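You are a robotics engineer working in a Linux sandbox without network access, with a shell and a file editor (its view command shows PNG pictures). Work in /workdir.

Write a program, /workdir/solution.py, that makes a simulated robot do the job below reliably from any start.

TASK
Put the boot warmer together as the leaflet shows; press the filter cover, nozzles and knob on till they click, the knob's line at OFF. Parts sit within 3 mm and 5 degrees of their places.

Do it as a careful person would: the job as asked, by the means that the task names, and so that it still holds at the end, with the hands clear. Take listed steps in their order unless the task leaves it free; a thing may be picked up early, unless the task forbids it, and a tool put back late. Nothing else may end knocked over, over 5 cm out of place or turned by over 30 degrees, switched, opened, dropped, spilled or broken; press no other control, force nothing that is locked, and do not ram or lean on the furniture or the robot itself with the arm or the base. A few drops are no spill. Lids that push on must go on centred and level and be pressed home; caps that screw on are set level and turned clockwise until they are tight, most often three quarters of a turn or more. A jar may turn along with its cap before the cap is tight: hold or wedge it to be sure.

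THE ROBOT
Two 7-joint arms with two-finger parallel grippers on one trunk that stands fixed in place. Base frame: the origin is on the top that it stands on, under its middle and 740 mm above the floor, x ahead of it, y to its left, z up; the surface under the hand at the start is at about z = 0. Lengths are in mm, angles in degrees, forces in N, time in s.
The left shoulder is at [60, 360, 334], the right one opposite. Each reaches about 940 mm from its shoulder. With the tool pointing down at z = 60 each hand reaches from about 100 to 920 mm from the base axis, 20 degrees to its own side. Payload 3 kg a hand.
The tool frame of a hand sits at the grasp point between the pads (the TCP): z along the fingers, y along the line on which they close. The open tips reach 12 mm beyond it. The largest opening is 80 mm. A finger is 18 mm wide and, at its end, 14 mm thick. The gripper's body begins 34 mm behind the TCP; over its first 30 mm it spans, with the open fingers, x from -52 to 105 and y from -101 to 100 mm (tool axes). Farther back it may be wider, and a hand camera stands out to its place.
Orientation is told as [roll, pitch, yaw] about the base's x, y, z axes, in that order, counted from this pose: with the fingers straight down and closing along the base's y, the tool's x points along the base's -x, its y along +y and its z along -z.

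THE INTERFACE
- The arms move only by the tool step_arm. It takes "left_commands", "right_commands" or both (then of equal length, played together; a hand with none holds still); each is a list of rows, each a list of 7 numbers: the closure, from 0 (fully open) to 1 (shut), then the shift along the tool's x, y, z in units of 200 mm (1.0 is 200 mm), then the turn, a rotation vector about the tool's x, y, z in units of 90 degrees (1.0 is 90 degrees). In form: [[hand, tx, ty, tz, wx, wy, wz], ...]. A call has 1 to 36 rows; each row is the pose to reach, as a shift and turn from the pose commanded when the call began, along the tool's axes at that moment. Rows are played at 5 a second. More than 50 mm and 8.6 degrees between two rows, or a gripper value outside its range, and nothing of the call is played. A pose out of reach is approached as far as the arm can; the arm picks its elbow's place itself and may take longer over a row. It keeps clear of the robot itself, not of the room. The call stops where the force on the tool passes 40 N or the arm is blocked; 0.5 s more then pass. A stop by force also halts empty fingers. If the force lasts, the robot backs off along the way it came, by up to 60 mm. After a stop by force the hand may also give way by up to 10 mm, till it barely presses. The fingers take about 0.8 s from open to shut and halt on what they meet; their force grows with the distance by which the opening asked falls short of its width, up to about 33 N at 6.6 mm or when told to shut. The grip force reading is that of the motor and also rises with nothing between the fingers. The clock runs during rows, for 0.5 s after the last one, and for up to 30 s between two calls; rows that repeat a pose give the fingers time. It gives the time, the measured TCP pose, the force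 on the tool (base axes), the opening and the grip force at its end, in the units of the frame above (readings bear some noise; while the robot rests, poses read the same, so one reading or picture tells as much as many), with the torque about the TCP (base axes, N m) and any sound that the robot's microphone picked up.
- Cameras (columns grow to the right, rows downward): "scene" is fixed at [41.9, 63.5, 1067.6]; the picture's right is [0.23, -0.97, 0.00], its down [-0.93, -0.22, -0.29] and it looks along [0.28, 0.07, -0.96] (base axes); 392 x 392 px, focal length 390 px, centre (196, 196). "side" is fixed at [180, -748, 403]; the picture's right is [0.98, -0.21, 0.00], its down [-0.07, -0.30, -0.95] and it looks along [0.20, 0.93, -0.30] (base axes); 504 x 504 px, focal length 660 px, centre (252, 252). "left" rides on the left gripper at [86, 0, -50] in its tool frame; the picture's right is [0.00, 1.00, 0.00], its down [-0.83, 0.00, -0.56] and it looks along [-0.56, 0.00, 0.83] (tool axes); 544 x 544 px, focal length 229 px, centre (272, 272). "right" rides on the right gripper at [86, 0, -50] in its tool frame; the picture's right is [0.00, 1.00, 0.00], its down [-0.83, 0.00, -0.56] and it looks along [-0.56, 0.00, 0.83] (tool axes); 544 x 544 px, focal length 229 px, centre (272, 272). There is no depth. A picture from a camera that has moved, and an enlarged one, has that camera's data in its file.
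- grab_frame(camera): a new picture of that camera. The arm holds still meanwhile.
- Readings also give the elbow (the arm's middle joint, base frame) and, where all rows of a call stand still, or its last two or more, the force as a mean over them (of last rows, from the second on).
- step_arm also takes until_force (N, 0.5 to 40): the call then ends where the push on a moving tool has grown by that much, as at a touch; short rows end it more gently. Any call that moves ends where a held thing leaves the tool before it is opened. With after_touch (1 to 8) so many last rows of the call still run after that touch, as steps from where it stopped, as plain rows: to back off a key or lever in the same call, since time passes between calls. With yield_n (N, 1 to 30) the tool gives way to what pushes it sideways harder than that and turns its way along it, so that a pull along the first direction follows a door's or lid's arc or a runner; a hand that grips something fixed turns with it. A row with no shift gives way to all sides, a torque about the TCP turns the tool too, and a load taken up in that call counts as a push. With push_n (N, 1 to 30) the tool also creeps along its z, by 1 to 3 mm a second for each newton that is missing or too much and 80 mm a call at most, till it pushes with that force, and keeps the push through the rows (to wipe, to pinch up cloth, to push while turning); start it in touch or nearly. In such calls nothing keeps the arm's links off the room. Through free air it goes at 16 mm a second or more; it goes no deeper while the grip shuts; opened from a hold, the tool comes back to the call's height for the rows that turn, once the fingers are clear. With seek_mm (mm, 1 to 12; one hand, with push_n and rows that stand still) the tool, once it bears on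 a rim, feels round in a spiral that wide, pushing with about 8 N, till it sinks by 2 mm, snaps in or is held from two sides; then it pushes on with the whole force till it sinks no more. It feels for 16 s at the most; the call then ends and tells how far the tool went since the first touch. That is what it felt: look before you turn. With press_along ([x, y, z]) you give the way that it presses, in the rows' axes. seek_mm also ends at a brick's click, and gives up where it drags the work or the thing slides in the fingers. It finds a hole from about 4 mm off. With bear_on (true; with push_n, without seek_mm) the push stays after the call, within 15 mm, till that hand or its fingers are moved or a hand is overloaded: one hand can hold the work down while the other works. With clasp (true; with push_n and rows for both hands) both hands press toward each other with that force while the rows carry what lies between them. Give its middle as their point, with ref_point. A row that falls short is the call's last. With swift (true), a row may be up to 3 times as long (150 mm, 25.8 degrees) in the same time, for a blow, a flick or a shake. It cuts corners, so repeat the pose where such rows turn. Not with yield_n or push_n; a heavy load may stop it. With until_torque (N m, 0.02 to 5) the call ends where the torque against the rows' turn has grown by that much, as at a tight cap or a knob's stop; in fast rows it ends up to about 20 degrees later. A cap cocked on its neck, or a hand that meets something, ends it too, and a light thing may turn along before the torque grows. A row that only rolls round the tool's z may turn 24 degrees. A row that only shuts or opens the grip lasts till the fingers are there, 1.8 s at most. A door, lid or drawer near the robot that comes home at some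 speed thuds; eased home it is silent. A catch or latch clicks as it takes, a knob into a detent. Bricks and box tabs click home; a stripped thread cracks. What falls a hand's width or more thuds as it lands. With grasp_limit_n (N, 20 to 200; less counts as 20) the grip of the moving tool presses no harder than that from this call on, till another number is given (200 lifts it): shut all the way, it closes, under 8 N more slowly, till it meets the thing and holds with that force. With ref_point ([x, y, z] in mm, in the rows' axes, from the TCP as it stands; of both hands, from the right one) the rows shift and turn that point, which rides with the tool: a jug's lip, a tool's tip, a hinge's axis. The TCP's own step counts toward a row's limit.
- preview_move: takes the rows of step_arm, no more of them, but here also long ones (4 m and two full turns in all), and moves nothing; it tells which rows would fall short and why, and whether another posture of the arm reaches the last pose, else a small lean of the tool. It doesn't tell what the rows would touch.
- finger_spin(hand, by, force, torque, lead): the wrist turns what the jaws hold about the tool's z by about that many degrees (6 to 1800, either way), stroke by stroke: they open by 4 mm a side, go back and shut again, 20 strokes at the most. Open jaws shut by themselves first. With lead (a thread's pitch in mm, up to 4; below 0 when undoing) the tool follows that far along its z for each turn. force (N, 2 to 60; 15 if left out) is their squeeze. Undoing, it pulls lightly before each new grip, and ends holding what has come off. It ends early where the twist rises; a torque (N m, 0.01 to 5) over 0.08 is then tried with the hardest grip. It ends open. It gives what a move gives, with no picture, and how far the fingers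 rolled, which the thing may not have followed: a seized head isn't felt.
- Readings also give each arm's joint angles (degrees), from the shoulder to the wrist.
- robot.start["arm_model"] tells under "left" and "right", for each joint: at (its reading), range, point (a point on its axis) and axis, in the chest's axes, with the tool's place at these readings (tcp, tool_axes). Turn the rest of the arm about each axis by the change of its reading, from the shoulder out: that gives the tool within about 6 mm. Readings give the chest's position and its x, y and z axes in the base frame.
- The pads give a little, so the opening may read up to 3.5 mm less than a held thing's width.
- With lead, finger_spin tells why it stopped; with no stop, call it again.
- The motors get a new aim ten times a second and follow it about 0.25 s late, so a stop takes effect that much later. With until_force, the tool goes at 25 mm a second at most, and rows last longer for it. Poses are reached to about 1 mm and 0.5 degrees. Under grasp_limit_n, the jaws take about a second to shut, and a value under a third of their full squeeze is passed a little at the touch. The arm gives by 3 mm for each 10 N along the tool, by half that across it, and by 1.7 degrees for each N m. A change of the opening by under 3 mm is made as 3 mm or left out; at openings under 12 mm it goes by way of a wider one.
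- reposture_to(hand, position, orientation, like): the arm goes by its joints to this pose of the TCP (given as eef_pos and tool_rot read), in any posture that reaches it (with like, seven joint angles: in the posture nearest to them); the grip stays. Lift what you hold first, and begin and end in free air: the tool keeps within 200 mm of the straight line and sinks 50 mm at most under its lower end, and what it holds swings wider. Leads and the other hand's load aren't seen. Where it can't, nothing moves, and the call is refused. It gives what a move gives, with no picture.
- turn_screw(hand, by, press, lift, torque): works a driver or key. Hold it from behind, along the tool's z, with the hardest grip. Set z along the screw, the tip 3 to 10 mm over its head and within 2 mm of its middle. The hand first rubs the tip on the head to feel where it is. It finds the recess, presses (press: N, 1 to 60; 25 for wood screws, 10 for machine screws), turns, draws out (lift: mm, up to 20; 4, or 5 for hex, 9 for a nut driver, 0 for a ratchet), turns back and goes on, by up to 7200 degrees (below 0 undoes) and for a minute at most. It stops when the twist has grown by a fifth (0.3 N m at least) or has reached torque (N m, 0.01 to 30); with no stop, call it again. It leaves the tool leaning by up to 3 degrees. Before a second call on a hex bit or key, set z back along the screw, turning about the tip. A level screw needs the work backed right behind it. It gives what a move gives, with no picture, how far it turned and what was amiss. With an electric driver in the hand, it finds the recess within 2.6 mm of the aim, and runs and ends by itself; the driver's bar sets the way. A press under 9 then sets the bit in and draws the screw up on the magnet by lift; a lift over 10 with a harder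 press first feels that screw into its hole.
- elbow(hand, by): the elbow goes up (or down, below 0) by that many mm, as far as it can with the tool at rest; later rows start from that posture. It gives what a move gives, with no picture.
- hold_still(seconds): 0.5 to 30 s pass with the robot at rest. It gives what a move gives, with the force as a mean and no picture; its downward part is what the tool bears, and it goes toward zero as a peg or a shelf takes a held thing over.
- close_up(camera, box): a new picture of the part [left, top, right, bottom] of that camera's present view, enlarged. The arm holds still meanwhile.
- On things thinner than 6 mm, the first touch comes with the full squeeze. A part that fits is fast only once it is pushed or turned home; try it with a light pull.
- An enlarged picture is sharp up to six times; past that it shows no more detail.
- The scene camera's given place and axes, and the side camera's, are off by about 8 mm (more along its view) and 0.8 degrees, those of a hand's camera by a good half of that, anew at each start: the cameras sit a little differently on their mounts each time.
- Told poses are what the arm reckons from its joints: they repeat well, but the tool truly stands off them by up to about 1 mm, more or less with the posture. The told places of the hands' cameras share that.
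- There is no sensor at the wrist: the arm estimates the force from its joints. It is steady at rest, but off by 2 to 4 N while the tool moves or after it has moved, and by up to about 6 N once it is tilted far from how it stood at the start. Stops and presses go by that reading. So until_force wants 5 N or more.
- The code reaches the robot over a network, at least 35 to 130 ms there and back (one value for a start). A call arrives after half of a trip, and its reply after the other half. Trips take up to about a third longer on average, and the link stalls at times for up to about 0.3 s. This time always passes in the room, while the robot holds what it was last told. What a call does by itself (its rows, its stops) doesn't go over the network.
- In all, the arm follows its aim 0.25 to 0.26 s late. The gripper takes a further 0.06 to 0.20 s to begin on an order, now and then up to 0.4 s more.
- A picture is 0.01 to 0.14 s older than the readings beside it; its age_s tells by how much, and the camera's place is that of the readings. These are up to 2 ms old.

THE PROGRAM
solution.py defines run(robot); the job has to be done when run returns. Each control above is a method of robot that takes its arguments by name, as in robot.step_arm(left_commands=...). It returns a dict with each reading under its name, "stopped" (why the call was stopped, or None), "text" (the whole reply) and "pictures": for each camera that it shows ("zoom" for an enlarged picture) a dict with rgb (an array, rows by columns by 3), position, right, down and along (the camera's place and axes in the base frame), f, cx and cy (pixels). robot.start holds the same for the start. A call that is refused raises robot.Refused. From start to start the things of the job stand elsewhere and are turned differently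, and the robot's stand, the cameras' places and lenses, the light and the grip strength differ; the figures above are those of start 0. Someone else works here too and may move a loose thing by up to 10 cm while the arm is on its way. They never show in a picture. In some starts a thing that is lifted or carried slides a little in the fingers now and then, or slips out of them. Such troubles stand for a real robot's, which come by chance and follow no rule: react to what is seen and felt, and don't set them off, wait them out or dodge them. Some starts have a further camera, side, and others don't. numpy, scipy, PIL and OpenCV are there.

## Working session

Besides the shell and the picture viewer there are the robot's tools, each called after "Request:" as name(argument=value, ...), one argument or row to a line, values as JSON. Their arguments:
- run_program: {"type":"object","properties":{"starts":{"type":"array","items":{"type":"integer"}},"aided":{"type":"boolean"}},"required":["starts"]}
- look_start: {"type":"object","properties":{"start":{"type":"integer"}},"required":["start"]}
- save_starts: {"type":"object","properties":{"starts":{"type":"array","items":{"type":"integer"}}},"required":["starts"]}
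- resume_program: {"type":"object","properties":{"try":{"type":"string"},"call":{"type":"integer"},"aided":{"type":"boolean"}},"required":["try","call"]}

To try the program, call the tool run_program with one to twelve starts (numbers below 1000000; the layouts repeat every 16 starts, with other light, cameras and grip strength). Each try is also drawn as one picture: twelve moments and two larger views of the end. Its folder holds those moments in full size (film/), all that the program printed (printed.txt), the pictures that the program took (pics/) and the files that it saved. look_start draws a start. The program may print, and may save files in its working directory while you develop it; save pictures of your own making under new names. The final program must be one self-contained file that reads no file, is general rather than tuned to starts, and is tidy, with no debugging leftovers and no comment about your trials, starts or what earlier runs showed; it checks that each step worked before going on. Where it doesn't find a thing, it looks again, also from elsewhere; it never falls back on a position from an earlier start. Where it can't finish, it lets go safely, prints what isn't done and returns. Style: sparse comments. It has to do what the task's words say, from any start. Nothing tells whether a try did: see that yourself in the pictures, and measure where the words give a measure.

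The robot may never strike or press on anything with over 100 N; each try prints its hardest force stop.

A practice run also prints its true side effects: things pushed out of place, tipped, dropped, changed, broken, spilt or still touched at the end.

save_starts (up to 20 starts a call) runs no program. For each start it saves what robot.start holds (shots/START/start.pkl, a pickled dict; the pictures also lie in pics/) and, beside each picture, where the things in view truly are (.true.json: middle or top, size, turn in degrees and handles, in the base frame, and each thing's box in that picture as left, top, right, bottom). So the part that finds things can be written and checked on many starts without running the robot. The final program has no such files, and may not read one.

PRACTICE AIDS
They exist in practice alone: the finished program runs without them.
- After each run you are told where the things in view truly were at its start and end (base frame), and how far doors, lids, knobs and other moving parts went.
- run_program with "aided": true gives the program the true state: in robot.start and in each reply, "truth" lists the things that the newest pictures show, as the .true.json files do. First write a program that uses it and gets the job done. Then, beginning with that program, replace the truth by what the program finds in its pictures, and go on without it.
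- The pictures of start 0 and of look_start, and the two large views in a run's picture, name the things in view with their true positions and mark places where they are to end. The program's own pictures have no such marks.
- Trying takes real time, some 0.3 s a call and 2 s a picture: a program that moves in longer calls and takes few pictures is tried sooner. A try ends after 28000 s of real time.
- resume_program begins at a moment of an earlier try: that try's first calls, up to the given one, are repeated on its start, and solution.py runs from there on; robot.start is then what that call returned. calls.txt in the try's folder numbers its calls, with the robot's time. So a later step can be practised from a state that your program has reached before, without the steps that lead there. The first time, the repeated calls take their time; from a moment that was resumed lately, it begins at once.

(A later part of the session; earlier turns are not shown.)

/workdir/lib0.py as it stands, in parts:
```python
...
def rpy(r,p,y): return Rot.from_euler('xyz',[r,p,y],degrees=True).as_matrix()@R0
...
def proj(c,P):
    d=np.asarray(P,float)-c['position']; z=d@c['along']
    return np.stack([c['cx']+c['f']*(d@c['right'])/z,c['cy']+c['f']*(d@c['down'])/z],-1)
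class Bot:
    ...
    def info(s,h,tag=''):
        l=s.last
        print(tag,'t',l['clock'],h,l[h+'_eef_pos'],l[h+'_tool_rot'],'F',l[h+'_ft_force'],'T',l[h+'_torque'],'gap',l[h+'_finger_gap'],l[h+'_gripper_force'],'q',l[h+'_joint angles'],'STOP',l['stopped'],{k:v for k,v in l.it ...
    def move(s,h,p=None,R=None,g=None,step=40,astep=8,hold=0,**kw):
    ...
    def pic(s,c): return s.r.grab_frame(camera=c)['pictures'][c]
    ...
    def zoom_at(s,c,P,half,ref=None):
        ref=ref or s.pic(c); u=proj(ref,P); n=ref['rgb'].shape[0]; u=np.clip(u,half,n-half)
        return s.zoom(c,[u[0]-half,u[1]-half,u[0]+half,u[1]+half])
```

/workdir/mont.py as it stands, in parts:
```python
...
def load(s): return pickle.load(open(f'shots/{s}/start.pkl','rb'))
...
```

View /tmp/a.png

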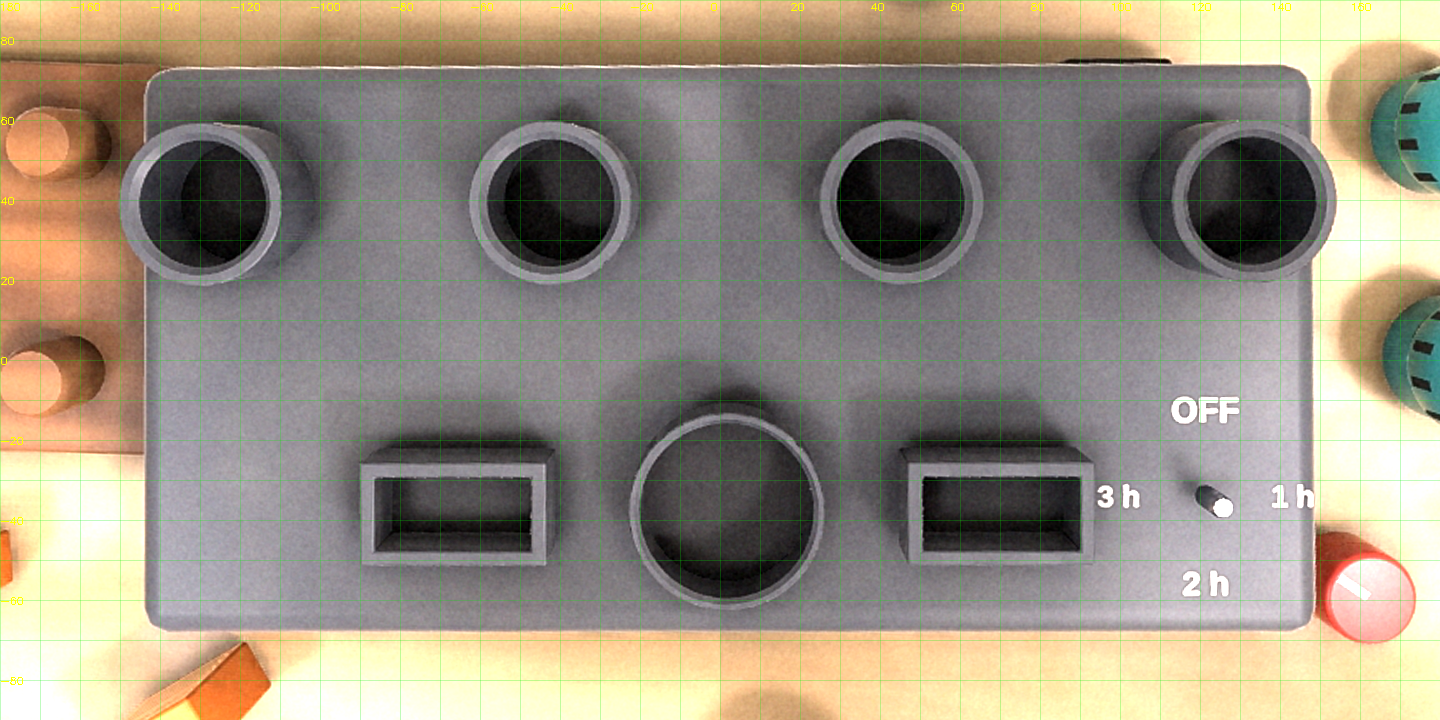

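```bash
cd /workdir; cat > fitdim.py <<'E'
import pickle,numpy as np,cv2
from lib0 import *
from scipy.optimize import least_squares
from scipy.ndimage import map_coordinates,gaussian_filter1d
def corr(c,k):
    A=np.array([c['right'],c['down'],c['along']]); d=dict(c)
    d['position']=c['position']+k[:3]@A
    A=Rot.from_rotvec(k[3:6],degrees=True).as_matrix()@A
    d['right'],d['down'],d['along']=A; return d
def circ(x,y,z,r,n=40):
    a=np.arange(n)*2*np.pi/n; N=np.stack([np.cos(a),np.sin(a),0*a],1)
    return np.array([x,y,z])+r*N,N
def rectg(x,y,z,a,b):
    P=[];N=[]
    for t in np.linspace(-.8,.8,9):
        for s in(-1,1):
            P+=[[x+t*a,y+s*b,z],[x+s*a,y+t*b*.8,z]]; N+=[[0,s,0],[s,0,0]]
    return np.array(P),np.array(N,float)
D0=dict(sp=45,sy=42,sz=86,ro=21,ri=16.5,riz=84,wy=-38,wz=72,wi=23.5,wo=26,cx=72,cy=-38,cz=76,ca=20.7,cb=9.7,coa=24.5,cob=13.5,kx=132,ky=-38,kz=72,kr=2.5,bx=362,by=135,ba=-88)
def model(d):
    out=[]
    for m in(-3,-1,1,3):
        out.append((*circ(m*d['sp'],d['sy'],d['sz'],d['ro']),-1)); out.append((*circ(m*d['sp'],d['sy'],d['riz'],d['ri']),1))
    out.append((*circ(0,d['wy'],d['wz'],d['wi']),1)); out.append((*circ(0,d['wy'],d['wz'],d['wo']),-1))
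    for s in(-1,1):
        out.append((*rectg(s*d['cx'],d['cy'],d['cz'],d['ca'],d['cb']),1)); out.append((*rectg(s*d['cx'],d['cy'],d['cz'],d['coa'],d['cob']),-1))
    out.append((*circ(d['kx'],d['ky'],d['kz'],d['kr'],16),-1))
    R=Rot.from_euler('z',d['ba'],degrees=True).as_matrix()
    P=np.vstack([o[0] for o in out])@R.T+[d['bx'],d['by'],0]; N=np.vstack([o[1] for o in out])@R.T
    return P,N,np.concatenate([[o[2]]*len(o[0]) for o in out])
def search(c,P,N,S,mm):
    u=proj(c,P); T=np.cross([0,0,1],N); t=proj(c,P+.1*T)-u; t/=np.linalg.norm(t,axis=1)[:,None]
    n=np.stack([t[:,1],-t[:,0]],1); n*=np.sign(((proj(c,P+.1*N)-u)*n).sum(1))[:,None]
    sc=c['f']/np.median((P-c['position'])@c['along']); w=max(2.5,mm*sc)
    s=np.arange(-w-1,w+1.01,.5); g=np.log(c['rgb'].mean(2)+10)
    pr=0
    for o in(-1.5,0,1.5):
        Q=u[:,None]+s[None,:,None]*n[:,None]+o*t[:,None]-.5
        pr=pr+map_coordinates(g,[Q[...,1],Q[...,0]],order=1,mode='nearest')/3
    G=gaussian_filter1d(pr,1.5,axis=1,order=1,mode='nearest')*S[:,None]
    i=G[:,1:-1].argmax(1)+1; r=np.arange(len(i)); a,b,cc=G[r,i-1],G[r,i],G[r,i+1]
    off=s[i]+.5*np.clip(.5*(a-cc)/(a-2*b+cc-1e-9),-1,1)
    ok=(b>0.012)&(b>a)&(b>cc)&(u>8).all(1)&(u<c['rgb'].shape[0]-8).all(1)
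    return u+off[:,None]*n,n,ok,sc
if __name__=='__main__':
    log=pickle.load(open('runs/004_start0/log.pkl','rb'))
    Z=[c for t,_,c in log if t=='zoom']
    d=dict(D0); k=np.zeros(6)
    for it,mm in enumerate((5,4,3,3,2,2,1.5,1.5,1.2,1,1,1)):
        free=['bx','by','ba'] if it<3 else [x for x in d if x not in('sy',)]
        if it>=3 and it<5: free=[x for x in free if x not in('sz','ri','riz','ro','wi','wo','kr')]
        P,N,S=model(d); M=[search(corr(c,k),P,N,S,mm) for c in Z]
        def res(x):
            dd=dict(d); dd.update(zip(free,x[6:])); P=model(dd)[0]
            return np.concatenate([((proj(corr(c,x[:6]),P[ok])-q[ok])*n[ok]).sum(1)/sc for c,(q,n,ok,sc) in zip(Z,M)])
        r=least_squares(res,np.r_[k,[d[x] for x in free]],loss='cauchy',f_scale=mm/4)
        k=r.x[:6]; d.update(zip(free,r.x[6:])); print(mm,len(r.fun),np.median(abs(r.fun)).round(3),k.round(2))
    print({a:round(float(b),2) for a,b in d.items()})
    ims=[]
    for c in (Z[1],Z[8]):
        im=cv2.resize(np.clip(c['rgb']*2.,0,255).astype(np.uint8),None,fx=1.4,fy=1.4,interpolation=cv2.INTER_CUBIC)
        for u in proj(corr(c,k),model(d)[0]): cv2.circle(im,tuple(((u*1.4-.5)*16).astype(int)),12,(255,255,0),-1,cv2.LINE_AA,4)
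        ims.append(im)
    cv2.imwrite('/tmp/a.png',np.hstack(ims)[...,::-1]); pickle.dump((k,d),open('cal0.pkl','wb'))
E
python3 fitdim.py
```

```text
5 4606 0.646 [-0.09 -1.48 -5.14  0.57 -0.44  0.52]
4 4703 0.631 [-0.77 -1.01 -5.48  0.49 -0.5   0.15]
3 4698 0.589 [-0.74 -0.76 -5.54  0.44 -0.51  0.18]
3 4694 0.166 [-1.11  0.47 -9.02  0.39 -0.44 -0.38]
2 4690 0.161 [-1.09  0.43 -8.88  0.39 -0.44 -0.38]
2 4688 0.126 [-1.07  0.17 -7.19  0.37 -0.45 -0.31]
1.5 4690 0.122 [-1.07  0.15 -7.15  0.37 -0.46 -0.3 ]
1.5 4690 0.122 [-1.07  0.16 -7.15  0.37 -0.46 -0.3 ]
1.2 4681 0.12 [-1.06  0.18 -7.19  0.37 -0.45 -0.31]
1 4678 0.12 [-1.05  0.16 -7.13  0.37 -0.45 -0.3 ]
1 4679 0.12 [-1.05  0.16 -7.11  0.37 -0.45 -0.3 ]
1 4679 0.12 [-1.05  0.16 -7.11  0.37 -0.45 -0.3 ]
{'sp': 45.05, 'sy': 42.0, 'sz': 85.77, 'ro': 20.9, 'ri': 16.37, 'riz': 84.44, 'wy': -40.14, 'wz': 75.4, 'wi': 23.08, 'wo': 25.87, 'cx': 72.06, 'cy': -40.16, 'cz': 78.07, 'ca': 20.72, 'cb': 9.72, 'coa': 24.43, 'cob': 13.44, 'kx': 132.12, 'ky': -40.12, 'kz': 73.3, 'kr': 2.28, 'bx': 360.88, 'by': 135.09, 'ba': -88.05}
```

View /tmp/a.png

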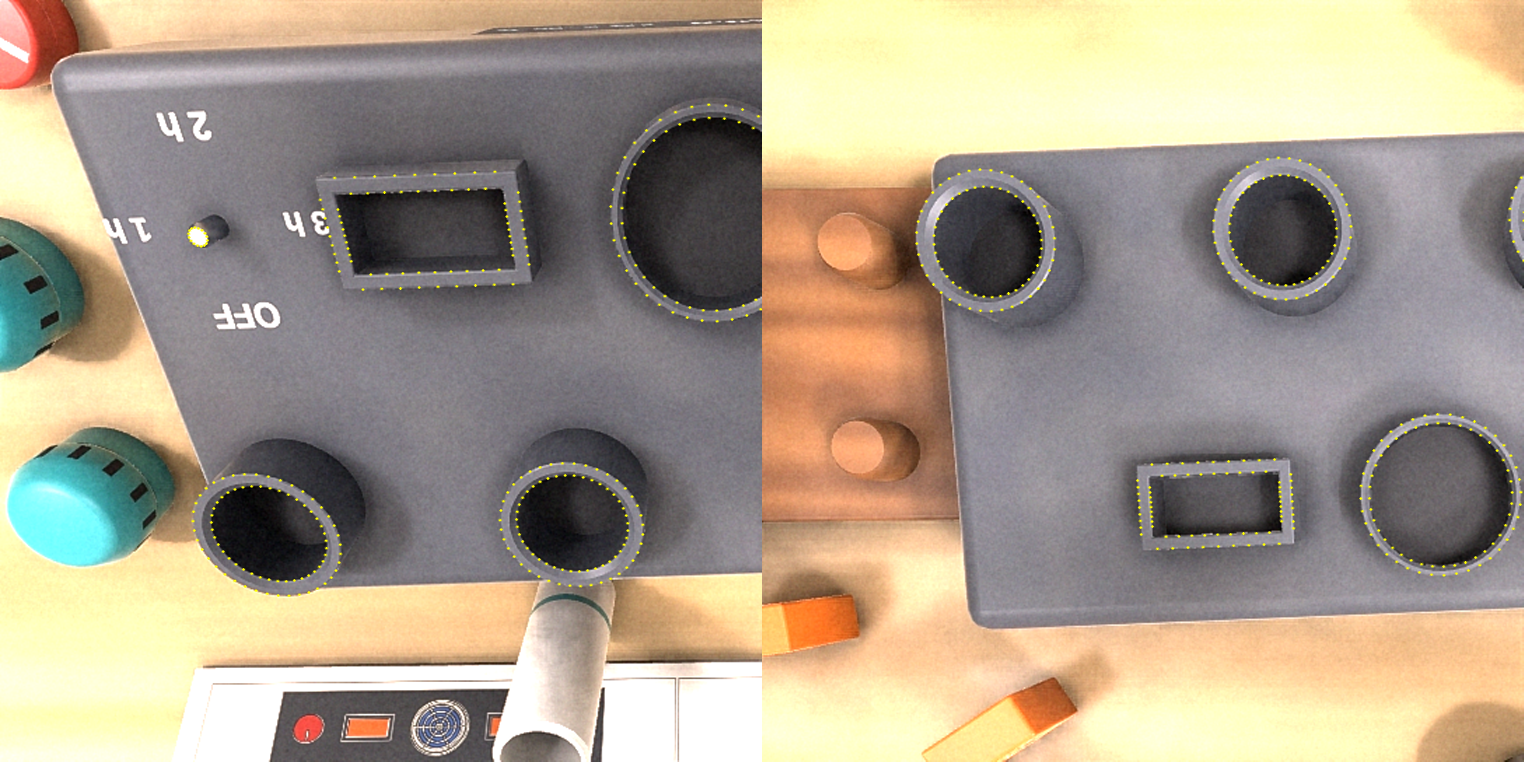

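```bash
cd /workdir
cat lib0.py > solution.py; cat >> solution.py <<'E'
import pickle
def run(robot):
    b=Bot(robot); log=[]; h='right'
    def rec(tag,c):
        log.append((tag,{k:v for k,v in b.last.items() if k not in('pictures','text','truth')},c))
    b.move('left',[200,700,400],rpy(0,0,40))
    side=b.pic('side')
    B=Rot.from_euler('z',-88.05,degrees=True).as_matrix(); O=np.array([360.88,135.09,0])
    def job(name,xy,zg,yaw,w,tgt,zseat,pyaw,under,push):
        print('=====',name)
        b.move(h,[*b.cmd[h][0][:2],280]); b.move(h,[*xy,280],rpy(0,0,yaw),g=1-(w+20)/80)
        b.move(h,[*xy,zg],hold=2); 
        b.move(h,g=1); b.info(h,'shut')
        b.move(h,[*xy,280],step=25); b.move(h,[300,-220,400],rpy(0,0,78),hold=2); b.info(h,'show')
        rec(name+' side',b.zoom_at('side',[300,-220,400-zg/2+10],42 if zg<60 else 75,side))
        rec(name+' hand',b.pic(h))
        if under:
            b.move(h,None,rpy(0,75,78),hold=2); b.info(h,'under')
            rec(name+' under',b.zoom_at('side',[300,-220,400],50,side))
            b.move(h,None,rpy(0,0,78))
        T=O+B@[*tgt,0]
        b.move(h,[*T[:2],330],rpy(0,0,pyaw)); b.move(h,[*T[:2],zseat+zg+32],hold=2); b.info(h,'over')
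        rec(name+' over',b.pic(h))
        b.move(h,[*T[:2],zseat+zg-4],step=3,until_force=6); b.info(h,'touch')
        b.move(h,hold=2,push_n=push,seek_mm=4); b.info(h,'seek'); print(b.last['text'].split('chest axes')[1])
        b.move(h,g=1-(w+14)/80); b.info(h,'open')
        b.move(h,b.cmd[h][0]+[0,0,60],hold=2)
        rec(name+' done',b.pic(h))
        pickle.dump(log,open('log.pkl','wb'))
    job('filter',(169,231),26,45,45,(0,-40),60,2,False,8)
    job('cover',(188,94),22,45,59,(0,-40),60,2,True,25)
    job('cart',(233,304),36,122,18,(-72,-40),60,92,False,8)
    job('knob',(282,-69),18,58+90,30,(132,-40),60,92,True,25)
    job('tube',(485,74),90,0,32,(135,42),60,2,False,8)
    job('nozzle',(339,-199),23,0,44,(135,42),142,2,True,25)
E
```

```text
(no output)
```

Request:
run_program(
  starts=[0],
)

```text
start 0: the program ran to its end; ended at 209 s after 107 calls; force stops 3, the hardest at 44 N; side effects: none; picture: runs/005_start0/film.png
truly, at the start (base frame, mm): warmer base middle [362.0, 135.0, 43.0], turned -88.0 degrees; long tube middle [215.0, 473.0, 80.0], turned -73.0 degrees; long tube middle [380.0, 480.0, 80.0], turned -34.0 degrees; short tube middle [467.0, 420.0, 50.0], turned -5.0 degrees; short tube middle [485.0, 74.0, 50.0], turned 74.0 degrees; charcoal cartridge middle [233.0, 304.0, 21.0], turned 122.0 degrees; charcoal cartridge middle [275.0, 390.0, 21.0], turned -83.0 degrees; air filter middle [169.0, 231.0, 12.0], turned 66.0 degrees; nozzle middle [355.0, -102.0, 21.0], turned 13.0 degrees; nozzle middle [339.0, -199.0, 21.0], turned 8.0 degrees; nozzle middle [429.0, -97.0, 21.0], turned -107.0 degrees; nozzle middle [460.0, -220.0, 21.0], turned 50.0 degrees; filter cover middle [188.0, 94.0,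 14.0], turned 146.0 degrees; timer knob middle [282.0, -69.0, 10.0], turned -32.0 degrees; leaflet middle [617.0, 115.0, 133.0], turned -90.0 degrees; peg board middle [378.0, 380.0, 18.0], turned -90.0 degrees
truly, at the end (base frame, mm): warmer base middle [228.0, 137.0, 60.0], turned -58.0 degrees; long tube middle [215.0, 473.0, 80.0], turned -73.0 degrees; long tube middle [380.0, 480.0, 80.0], turned -34.0 degrees; short tube middle [467.0, 420.0, 50.0], turned -5.0 degrees; short tube middle [407.0, 1.0, 50.0], turned 77.0 degrees; charcoal cartridge middle [233.0, 304.0, 21.0], turned 122.0 degrees; charcoal cartridge middle [275.0, 390.0, 21.0], turned -83.0 degrees; air filter middle [163.0, 231.0, 7.0], turned 61.0 degrees; nozzle middle [355.0, -102.0, 21.0], turned 13.0 degrees; nozzle middle [407.0, 1.0, 107.0], turned 10.0 degrees; nozzle middle [429.0, -97.0, 21.0], turned -107.0 degrees; nozzle middle [460.0, -220.0, 21.0], turned 50.0 degrees; filter cover middle [177.0, 100.0, 15.0], turned 142.0 degrees; timer knob middle [282.0, -69.0, 10.0], turned -32.0 degrees; leaflet middle [617.0, 115.0, 133.0], turned -90.0 degrees; peg board middle [378.0, 380.0, 18.0], turned -90.0 degrees
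[-0.5, 0.1, 0.7] F [-1.2, 0.7, 9.8] T [-0.14, -0.07, 0.03] gap 31.2 32.5 q [-66.2, -43.9, 116.0, 131.7, 61.0, 45.3, 5.0] STOP None {'the right tool went since the first touch': [-0.5, 1.4, -0.1], 'stops so far': '3, the hardest at 44 N'}
: [[1.0, 0.0, 0.0001], [0.0, 1.0, 0.0], [-0.0001, 0.0, 1.0]]
stops so far: 3, the hardest at 44 N
open t 172.4 right [407.5, 1.2, 85.6] [-0.6, 0.3, 0.7] F [-1.0, 1.4, 1.4] T [-0.17, -0.03, 0.04] gap 46.2 0.1 q [-66.2, -44.0, 116.0, 131.6, 60.8, 45.5, 5.1] STOP None {'stops so far': '3, the hardest at 44 N'}
===== nozzle
shut t 181.1 right [342.5, -200.8, 21.1] [-0.1, -0.1, 1.4] F [-1.1, 0.3, 0.9] T [0.02, 0.01, 0.0] gap 42.9 32.5 q [-86.3, -27.9, 134.8, 157.0, 82.6, 19.4, -31.5] STOP None {'stops so far': '3, the hardest at 44 N'}
show t 186.8 right [303.9, -221.5, 397.8] [-0.1, -0.1, 78.9] F [-0.6, -0.2, -1.1] T [0.02, 0.0, -0.13] gap 42.9 33.6 q [1.7, -56.5, 20.4, 152.1, 17.0, 83.0, -67.8] STOP None {'stops so far': '3, the hardest at 44 N'}
under t 189.9 right [304.4, -221.1, 398.0] [0.6, 74.8, 80.1] F [-0.8, -4.4, -2.2] T [-0.03, 0.11, -0.18] gap 42.9 33.5 q [-20.7, -29.9, 67.9, 133.7, -24.2, 114.6, -49.4] STOP None {'stops so far': '3, the hardest at 44 N'}
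over t 196.8 right [406.9, 1.1, 194.5] [-0.2, 0.0, 3.3] F [-1.0, 1.2, 1.4] T [-0.15, -0.02, 0.12] gap 42.9 33.0 q [-53.2, -25.7, 99.2, 134.3, 35.3, 47.3, 17.9] STOP None {'stops so far': '3, the hardest at 44 N'}
touch t 199.8 right [406.6, 1.9, 158.0] [-0.2, 0.0, 3.3] F [-0.7, 1.0, 1.2] T [-0.17, -0.05, 0.11] gap 42.9 32.7 q [-60.9, -28.2, 108.4, 134.6, 40.3, 43.6, 14.9] STOP None {'stops so far': '3, the hardest at 44 N'}
seek t 206.2 right [409.6, 1.1, 106.8] [-0.4, 0.4, 3.2] F [-1.3, 0.4, 2.5] T [-0.08, -0.03, 0.12] gap 42.9 33.0 q [-70.4, -33.7, 119.4, 133.1, 48.4, 40.4, 9.5] STOP stopped in row 3 (right hand): it sank and bears again, or is held from two sides; the commanded pose is now the measured one {'the right tool went since the first touch': [2.3, -0.9, -13.1], 'heard': 'snap', 'stops so far': '3, the hardest at 44 N'}
: [[1.0, 0.0, 0.0], [0.0, 1.0, 0.0], [0.0, 0.0, 1.0]]
heard: snap
stops so far: 3, the hardest at 44 N
stopped in row 3 (right hand): it sank and bears again, or is held from two sides; the commanded pose is now the measured one
open t 207.2 right [409.6, 1.0, 106.8] [-0.4, 0.4, 3.2] F [-1.1, 0.3, 0.9] T [-0.12, -0.05, 0.11] gap 57.9 0.1 q [-70.4, -33.7, 119.4, 133.1, 48.4, 40.4, 9.5] STOP None {'stops so far': '3, the hardest at 44 N'}
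```

```bash
cd /workdir; cut -c1-330 runs/005_start0/printed.txt | grep -v '^:' | head -60
```

```text
===== filter
shut t 8.0 right [226.4, 197.6, 273.8] [0.0, 0.2, 36.6] F [-0.1, -0.5, 1.2] T [0.03, 0.09, 0.0] gap 0.0 26.3 q [52.4, 10.0, 21.8, 115.5, -4.3, 55.5, 39.8] STOP None {}
show t 12.1 right [298.6, -220.3, 399.2] [-0.2, -0.3, 77.6] F [-0.1, 1.7, 1.0] T [-0.27, 0.19, -0.05] gap 0.0 25.8 q [43.9, -54.4, -10.1, 152.9, -8.2, 80.8, -38.4] STOP None {}
over t 16.9 right [321.4, 134.3, 117.6] [0.1, 0.0, 2.1] F [-0.2, -0.5, 1.5] T [0.07, 0.01, -0.05] gap 0.0 25.3 q [42.1, 22.3, 19.6, 125.3, -13.0, 34.2, 68.9] STOP None {}
touch t 19.9 right [321.8, 134.3, 82.2] [0.1, 0.0, 2.1] F [0.2, 0.9, 3.4] T [-0.04, 0.15, 0.16] gap 0.0 25.5 q [45.5, 26.7, 15.7, 124.7, -13.9, 30.2, 69.5] STOP None {}
seek t 24.5 right [322.2, 135.3, 74.1] [0.0, 0.0, 2.1] F [-0.5, 1.0, 2.2] T [-0.03, 0.02, 0.06] gap 0.0 0.1 q [46.1, 27.9, 15.1, 124.2, -14.4, 29.5, 70.0] STOP stopped in row 3 (right hand): the force on the tool passed its limit at 40 N (the readings are from after the stop); the commanded pose is now the measured one {'the rig
stops so far: 1, the hardest at 40 N
stopped in row 3 (right hand): the force on the tool passed its limit at 40 N (the readings are from after the stop); the commanded pose is now the measured one
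open t 30.1 right [322.1, 133.5, 74.4] [-0.1, 0.0, 2.0] F [-0.7, -2.2, 2.6] T [-0.01, 0.03, 0.08] gap 14.1 0.0 q [45.9, 27.7, 15.1, 124.5, -14.3, 29.5, 69.9] STOP None {'stops so far': '1, the hardest at 40 N'}
===== cover
shut t 39.3 right [195.8, 103.9, 103.7] [-0.1, -1.7, 44.8] F [1.6, 4.3, 3.5] T [-0.05, 0.06, -0.08] gap 0.0 22.5 q [48.4, 14.8, 23.3, 141.3, -16.3, 24.4, 41.0] STOP None {'stops so far': '2, the hardest at 44 N'}
show t 44.2 right [298.3, -221.3, 398.8] [0.0, -0.3, 78.2] F [-0.3, 1.3, -0.4] T [-0.18, 0.18, 0.09] gap 0.0 22.3 q [41.7, -54.3, -8.6, 153.0, -6.9, 80.8, -40.4] STOP None {'stops so far': '2, the hardest at 44 N'}
under t 47.3 right [299.0, -220.7, 399.6] [-1.2, 74.9, 77.1] F [0.2, -5.9, -1.6] T [-0.03, 0.1, -0.33] gap 0.0 22.8 q [39.3, -9.8, 13.8, 131.1, -30.1, 126.7, -28.3] STOP None {'stops so far': '2, the hardest at 44 N'}
over t 54.7 right [319.5, 133.1, 114.0] [0.2, -0.3, 2.1] F [-1.9, 0.8, 1.2] T [-0.01, -0.05, -0.04] gap 0.0 22.6 q [39.3, 23.0, 22.4, 125.7, -15.8, 33.6, 71.2] STOP None {'stops so far': '2, the hardest at 44 N'}
touch t 56.4 right [319.4, 133.1, 104.5] [0.1, -0.3, 2.1] F [-1.9, -0.5, 2.6] T [0.09, -0.02, 0.1] gap 0.0 22.7 q [39.8, 24.2, 21.7, 125.5, -16.6, 32.7, 71.7] STOP stopped in row 5 (right hand): the force on the tool changed by as much as was asked; the commanded pose now lies on the row's line, as far along as the tool got {'st
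seek t 66.3 right [322.4, 131.2, 78.0] [-1.3, 0.7, 2.9] F [0.0, -0.8, 6.1] T [-0.22, 0.2, -0.01] gap 0.0 22.2 q [40.8, 28.0, 20.1, 123.9, -17.9, 32.3, 71.3] STOP stopped in row 3 (right hand): it sank and bears again, or is held from two sides; the commanded pose is now the measured one {'the right tool went since the first touc
stops so far: 2, the hardest at 44 N
stopped in row 3 (right hand): it sank and bears again, or is held from two sides; the commanded pose is now the measured one
open t 67.6 right [321.9, 132.7, 80.6] [-1.5, 0.6, 3.0] F [-0.7, 4.6, 7.9] T [-0.46, 0.27, -0.12] gap 71.8 0.1 q [41.0, 27.9, 20.1, 123.5, -17.8, 33.0, 71.4] STOP None {'stops so far': '2, the hardest at 44 N'}
===== cart
shut t 75.3 right [258.5, 255.0, 278.3] [-0.3, 0.6, 88.3] F [-1.0, 0.5, 2.1] T [-0.08, 0.09, -0.06] gap 0.0 25.7 q [40.1, 24.1, 37.0, 99.2, -16.5, 62.7, -5.8] STOP None {'stops so far': '2, the hardest at 44 N'}
show t 79.6 right [299.6, -220.4, 398.6] [0.2, -0.1, 77.9] F [-1.8, 0.6, 1.9] T [-0.16, -0.05, -0.08] gap 0.0 25.6 q [22.0, -53.4, 6.1, 152.8, 5.1, 80.6, -53.2] STOP None {'stops so far': '2, the hardest at 44 N'}
over t 84.8 right [317.8, 205.7, 127.3] [0.1, -0.1, 91.8] F [-1.1, -0.3, 0.6] T [0.03, -0.02, -0.03] gap 0.0 25.6 q [38.9, 31.7, 28.0, 110.8, -21.1, 42.6, -12.7] STOP None {'stops so far': '2, the hardest at 44 N'}
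touch t 87.8 right [317.7, 206.3, 90.9] [0.1, -0.1, 91.8] F [-0.2, -0.1, 1.2] T [0.11, 0.06, 0.08] gap 0.0 25.6 q [40.5, 35.8, 25.9, 110.2, -23.6, 39.3, -11.2] STOP None {'stops so far': '2, the hardest at 44 N'}
seek t 94.0 right [314.9, 206.8, 47.2] [9.4, 1.1, 91.1] F [1.5, -0.1, 4.1] T [-0.13, 0.37, 0.16] gap 0.0 26.2 q [36.9, 44.1, 29.0, 105.1, -18.5, 42.2, -16.8] STOP stopped in row 3 (right hand): it sank and bears again, or is held from two sides; the commanded pose is now the measured one {'the right tool went since the first tou
stops so far: 2, the hardest at 44 N
stopped in row 3 (right hand): it sank and bears again, or is held from two sides; the commanded pose is now the measured one
open t 95.2 right [314.7, 206.7, 48.7] [9.2, 1.0, 91.2] F [-0.5, 1.5, 1.5] T [-0.17, 0.09, 0.01] gap 31.9 0.1 q [36.9, 43.9, 29.0, 105.3, -18.6, 42.0, -16.8] STOP None {'stops so far': '2, the hardest at 44 N'}
===== knob
shut t 103.4 right [283.6, -68.4, 61.5] [-0.1, 0.4, 147.4] F [-1.2, 0.0, 1.5] T [-0.03, 0.03, 0.11] gap 0.0 26.1 q [22.5, 10.7, 24.1, 159.9, -25.2, 11.2, -76.4] STOP None {'stops so far': '3, the hardest at 44 N'}
show t 108.5 right [301.1, -219.9, 400.7] [-0.2, -0.1, 78.6] F [-0.5, 0.7, 1.3] T [-0.07, 0.22, 0.0] gap 0.0 25.5 q [2.3, -56.9, 20.1, 151.9, 16.9, 83.4, -66.9] STOP None {'stops so far': '3, the hardest at 44 N'}
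under t 111.6 right [300.7, -219.6, 400.4] [-0.5, 74.8, 77.8] F [-0.8, -5.0, -2.1] T [-0.04, 0.09, -0.22] gap 0.0 25.6 q [-19.8, -28.6, 67.3, 133.1, -24.0, 116.3, -47.7] STOP None {'stops so far': '3, the hardest at 44 N'}
over t 118.1 right [325.0, 2.3, 110.5] [0.0, 0.0, 92.2] F [-0.5, 1.0, 1.5] T [-0.1, 0.05, 0.16] gap 0.0 25.5 q [-0.8, 14.4, 50.7, 146.3, -25.3, 26.6, -20.3] STOP None {'stops so far': '3, the hardest at 44 N'}
touch t 120.2 right [325.1, 1.9, 93.7] [0.0, 0.0, 92.2] F [-0.4, 0.6, 1.1] T [-0.02, 0.07, 0.09] gap 0.0 25.8 q [2.8, 17.5, 46.1, 145.7, -30.6, 25.1, -16.6] STOP stopped in row 7 (right hand): the force on the tool changed by as much as was asked; the commanded pose now lies on the row's line, as far along as the tool got {'stop
seek t 125.6 right [322.8, -12.8, 75.8] [7.1, -1.2, 96.2] F [-1.8, 3.9, 9.6] T [0.2, 0.08, 0.06] gap 0.0 26.0 q [-3.6, 22.7, 49.3, 145.4, -26.7, 27.0, -27.5] STOP stopped in row 3 (right hand): it sank and bears again, or is held from two sides; the commanded pose is now the measured one {'the right tool went since the first tou
stops so far: 3, the hardest at 44 N
stopped in row 3 (right hand): it sank and bears again, or is held from two sides; the commanded pose is now the measured one
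open t 127.5 right [325.2, -12.3, 78.9] [7.4, -1.4, 96.0] F [4.0, 0.1, 11.0] T [-0.1, 0.22, 0.03] gap 43.2 0.0 q [-4.8, 22.6, 50.3, 145.1, -25.6, 27.5, -28.4] STOP None {'stops so far': '3, the hardest at 44 N'}
===== tube
shut t 137.4 right [485.0, 72.2, 85.9] [-0.6, 0.0, -0.2] F [-0.3, 1.0, 1.2] T [-0.19, 0.05, -0.05] gap 31.3 32.7 q [-81.8, -51.7, 123.1, 110.3, 55.9, 52.0, 12.1] STOP None {'stops so far': '3, the hardest at 44 N'}
show t 142.5 right [299.5, -218.4, 398.3] [0.1, 0.8, 78.1] F [-1.1, 1.1, 0.8] T [-0.02, 0.14, 0.02] gap 31.3 33.2 q [-2.4, -58.1, 23.9, 151.5, 19.5, 85.0, -69.2] STOP None {'stops so far': '3, the hardest at 44 N'}
over t 146.9 right [407.0, -0.0, 178.2] [-0.5, 0.3, 1.9] F [-1.3, 0.1, 1.9] T [0.11, -0.15, 0.08] gap 31.2 33.1 q [-53.6, -36.9, 98.9, 133.1, 48.2, 52.4, 10.9] STOP None {'stops so far': '3, the hardest at 44 N'}
touch t 149.9 right [407.2, 0.5, 142.3] [-0.5, 0.3, 1.9] F [-0.8, 0.9, 1.7] T [0.17, -0.08, 0.24] gap 31.2 33.3 q [-58.7, -39.4, 105.8, 133.0, 53.1, 49.5, 8.1] STOP None {'stops so far': '3, the hardest at 44 N'}
seek t 171.0 right [407.5, 1.3, 85.6] [-0.5, 0.1, 0.7] F [-1.2, 0.7, 9.8] T [-0.14, -0.07, 0.03] gap 31.2 32.5 q [-66.2, -43.9, 116.0, 131.7, 61.0, 45.3, 5.0] STOP None {'the right tool went since the first touch': [-0.5, 1.4, -0.1], 'stops so far': '3, the hardest at 44 N'}
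stops so far: 3, the hardest at 44 N
open t 172.4 right [407.5, 1.2, 85.6] [-0.6, 0.3, 0.7] F [-1.0, 1.4, 1.4] T [-0.17, -0.03, 0.04] gap 46.2 0.1 q [-66.2, -44.0, 116.0, 131.6, 60.8, 45.5, 5.1] STOP None {'stops so far': '3, the hardest at 44 N'}
===== nozzle
shut t 181.1 right [342.5, -200.8, 21.1] [-0.1, -0.1, 1.4] F [-1.1, 0.3, 0.9] T [0.02, 0.01, 0.0] gap 42.9 32.5 q [-86.3, -27.9, 134.8, 157.0, 82.6, 19.4, -31.5] STOP None {'stops so far': '3, the hardest at 44 N'}
show t 186.8 right [303.9, -221.5, 397.8] [-0.1, -0.1, 78.9] F [-0.6, -0.2, -1.1] T [0.02, 0.0, -0.13] gap 42.9 33.6 q [1.7, -56.5, 20.4, 152.1, 17.0, 83.0, -67.8] STOP None {'stops so far': '3, the hardest at 44 N'}
under t 189.9 right [304.4, -221.1, 398.0] [0.6, 74.8, 80.1] F [-0.8, -4.4, -2.2] T [-0.03, 0.11, -0.18] gap 42.9 33.5 q [-20.7, -29.9, 67.9, 133.7, -24.2, 114.6, -49.4] STOP None {'stops so far': '3, the hardest at 44 N'}
over t 196.8 right [406.9, 1.1, 194.5] [-0.2, 0.0, 3.3] F [-1.0, 1.2, 1.4] T [-0.15, -0.02, 0.12] gap 42.9 33.0 q [-53.2, -25.7, 99.2, 134.3, 35.3, 47.3, 17.9] STOP None {'stops so far': '3, the hardest at 44 N'}
touch t 199.8 right [406.6, 1.9, 158.0] [-0.2, 0.0, 3.3] F [-0.7, 1.0, 1.2] T [-0.17, -0.05, 0.11] gap 42.9 32.7 q [-60.9, -28.2, 108.4, 134.6, 40.3, 43.6, 14.9] STOP None {'stops so far': '3, the hardest at 44 N'}
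seek t 206.2 right [409.6, 1.1, 106.8] [-0.4, 0.4, 3.2] F [-1.3, 0.4, 2.5] T [-0.08, -0.03, 0.12] gap 42.9 33.0 q [-70.4, -33.7, 119.4, 133.1, 48.4, 40.4, 9.5] STOP stopped in row 3 (right hand): it sank and bears again, or is held from two sides; the commanded pose is now the measured one {'the right tool went since the first t
heard: snap
stops so far: 3, the hardest at 44 N
stopped in row 3 (right hand): it sank and bears again, or is held from two sides; the commanded pose is now the measured one
open t 207.2 right [409.6, 1.0, 106.8] [-0.4, 0.4, 3.2] F [-1.1, 0.3, 0.9] T [-0.12, -0.05, 0.11] gap 57.9 0.1 q [-70.4, -33.7, 119.4, 133.1, 48.4, 40.4, 9.5] STOP None {'stops so far': '3, the hardest at 44 N'}
```

View /workdir/runs/005_start0/film.png

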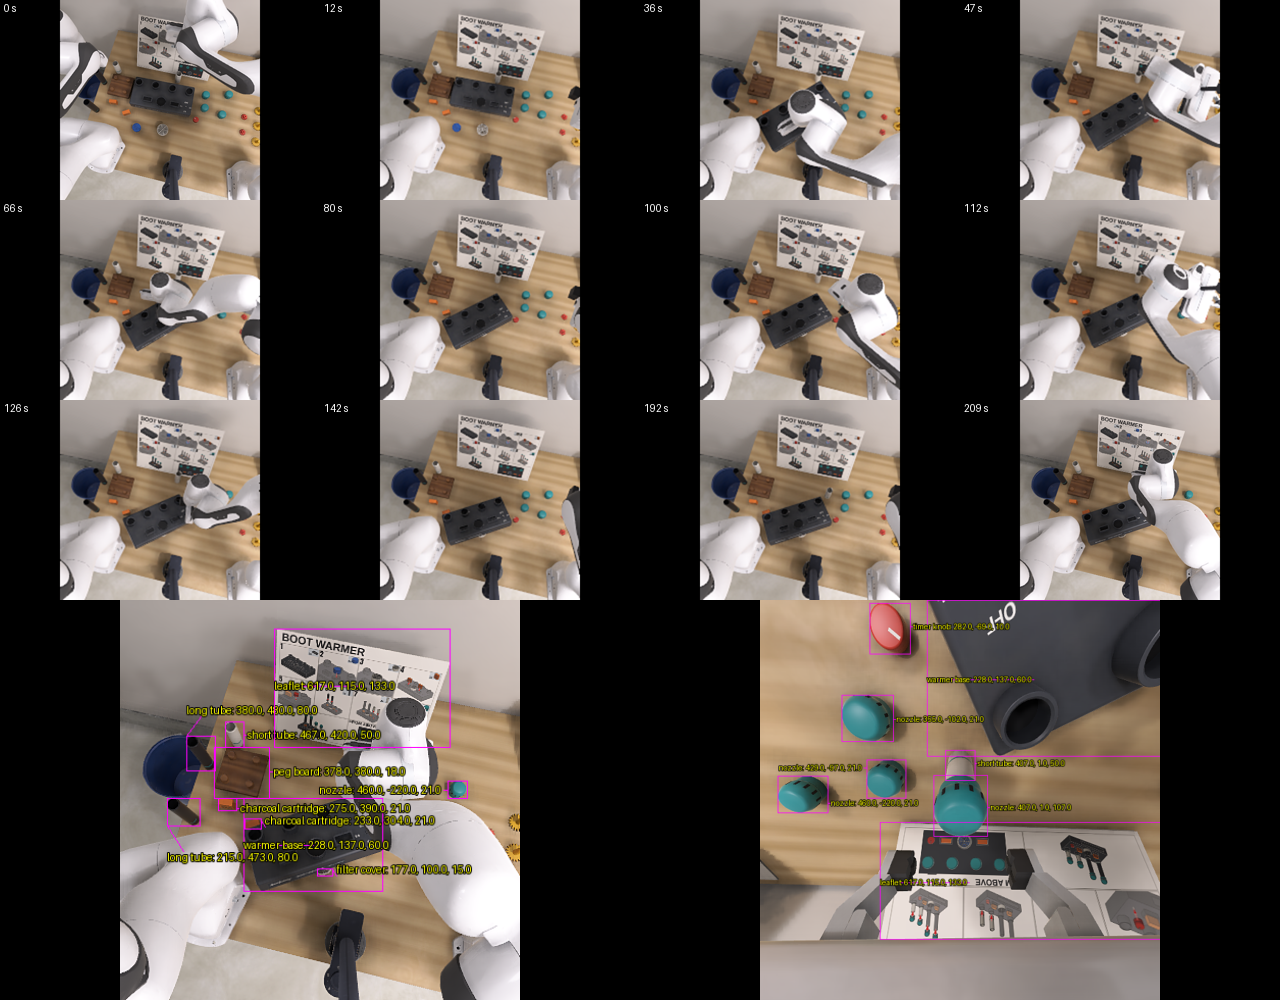

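```bash
cd /workdir
python3 - <<'E'
import pickle,cv2,numpy as np
log=pickle.load(open('runs/005_start0/log.pkl','rb'))
d={t:c for t,_,c in log}
ims=[cv2.resize(d[t]['rgb'],(500,500),interpolation=cv2.INTER_AREA) for t in ('filter side','tube side','tube hand','nozzle side','nozzle under','nozzle hand')]
cv2.imwrite('/tmp/a.png',np.vstack([np.hstack(ims[:3]),np.hstack(ims[3:])])[...,::-1])
for t in ('filter side','nozzle side'): c=d[t]; print(c['f']/((np.array([300,-220,400])-c['position'])@c['along'])*500/504)
E
```

```text
7.599299320153815
7.599299320153815
```

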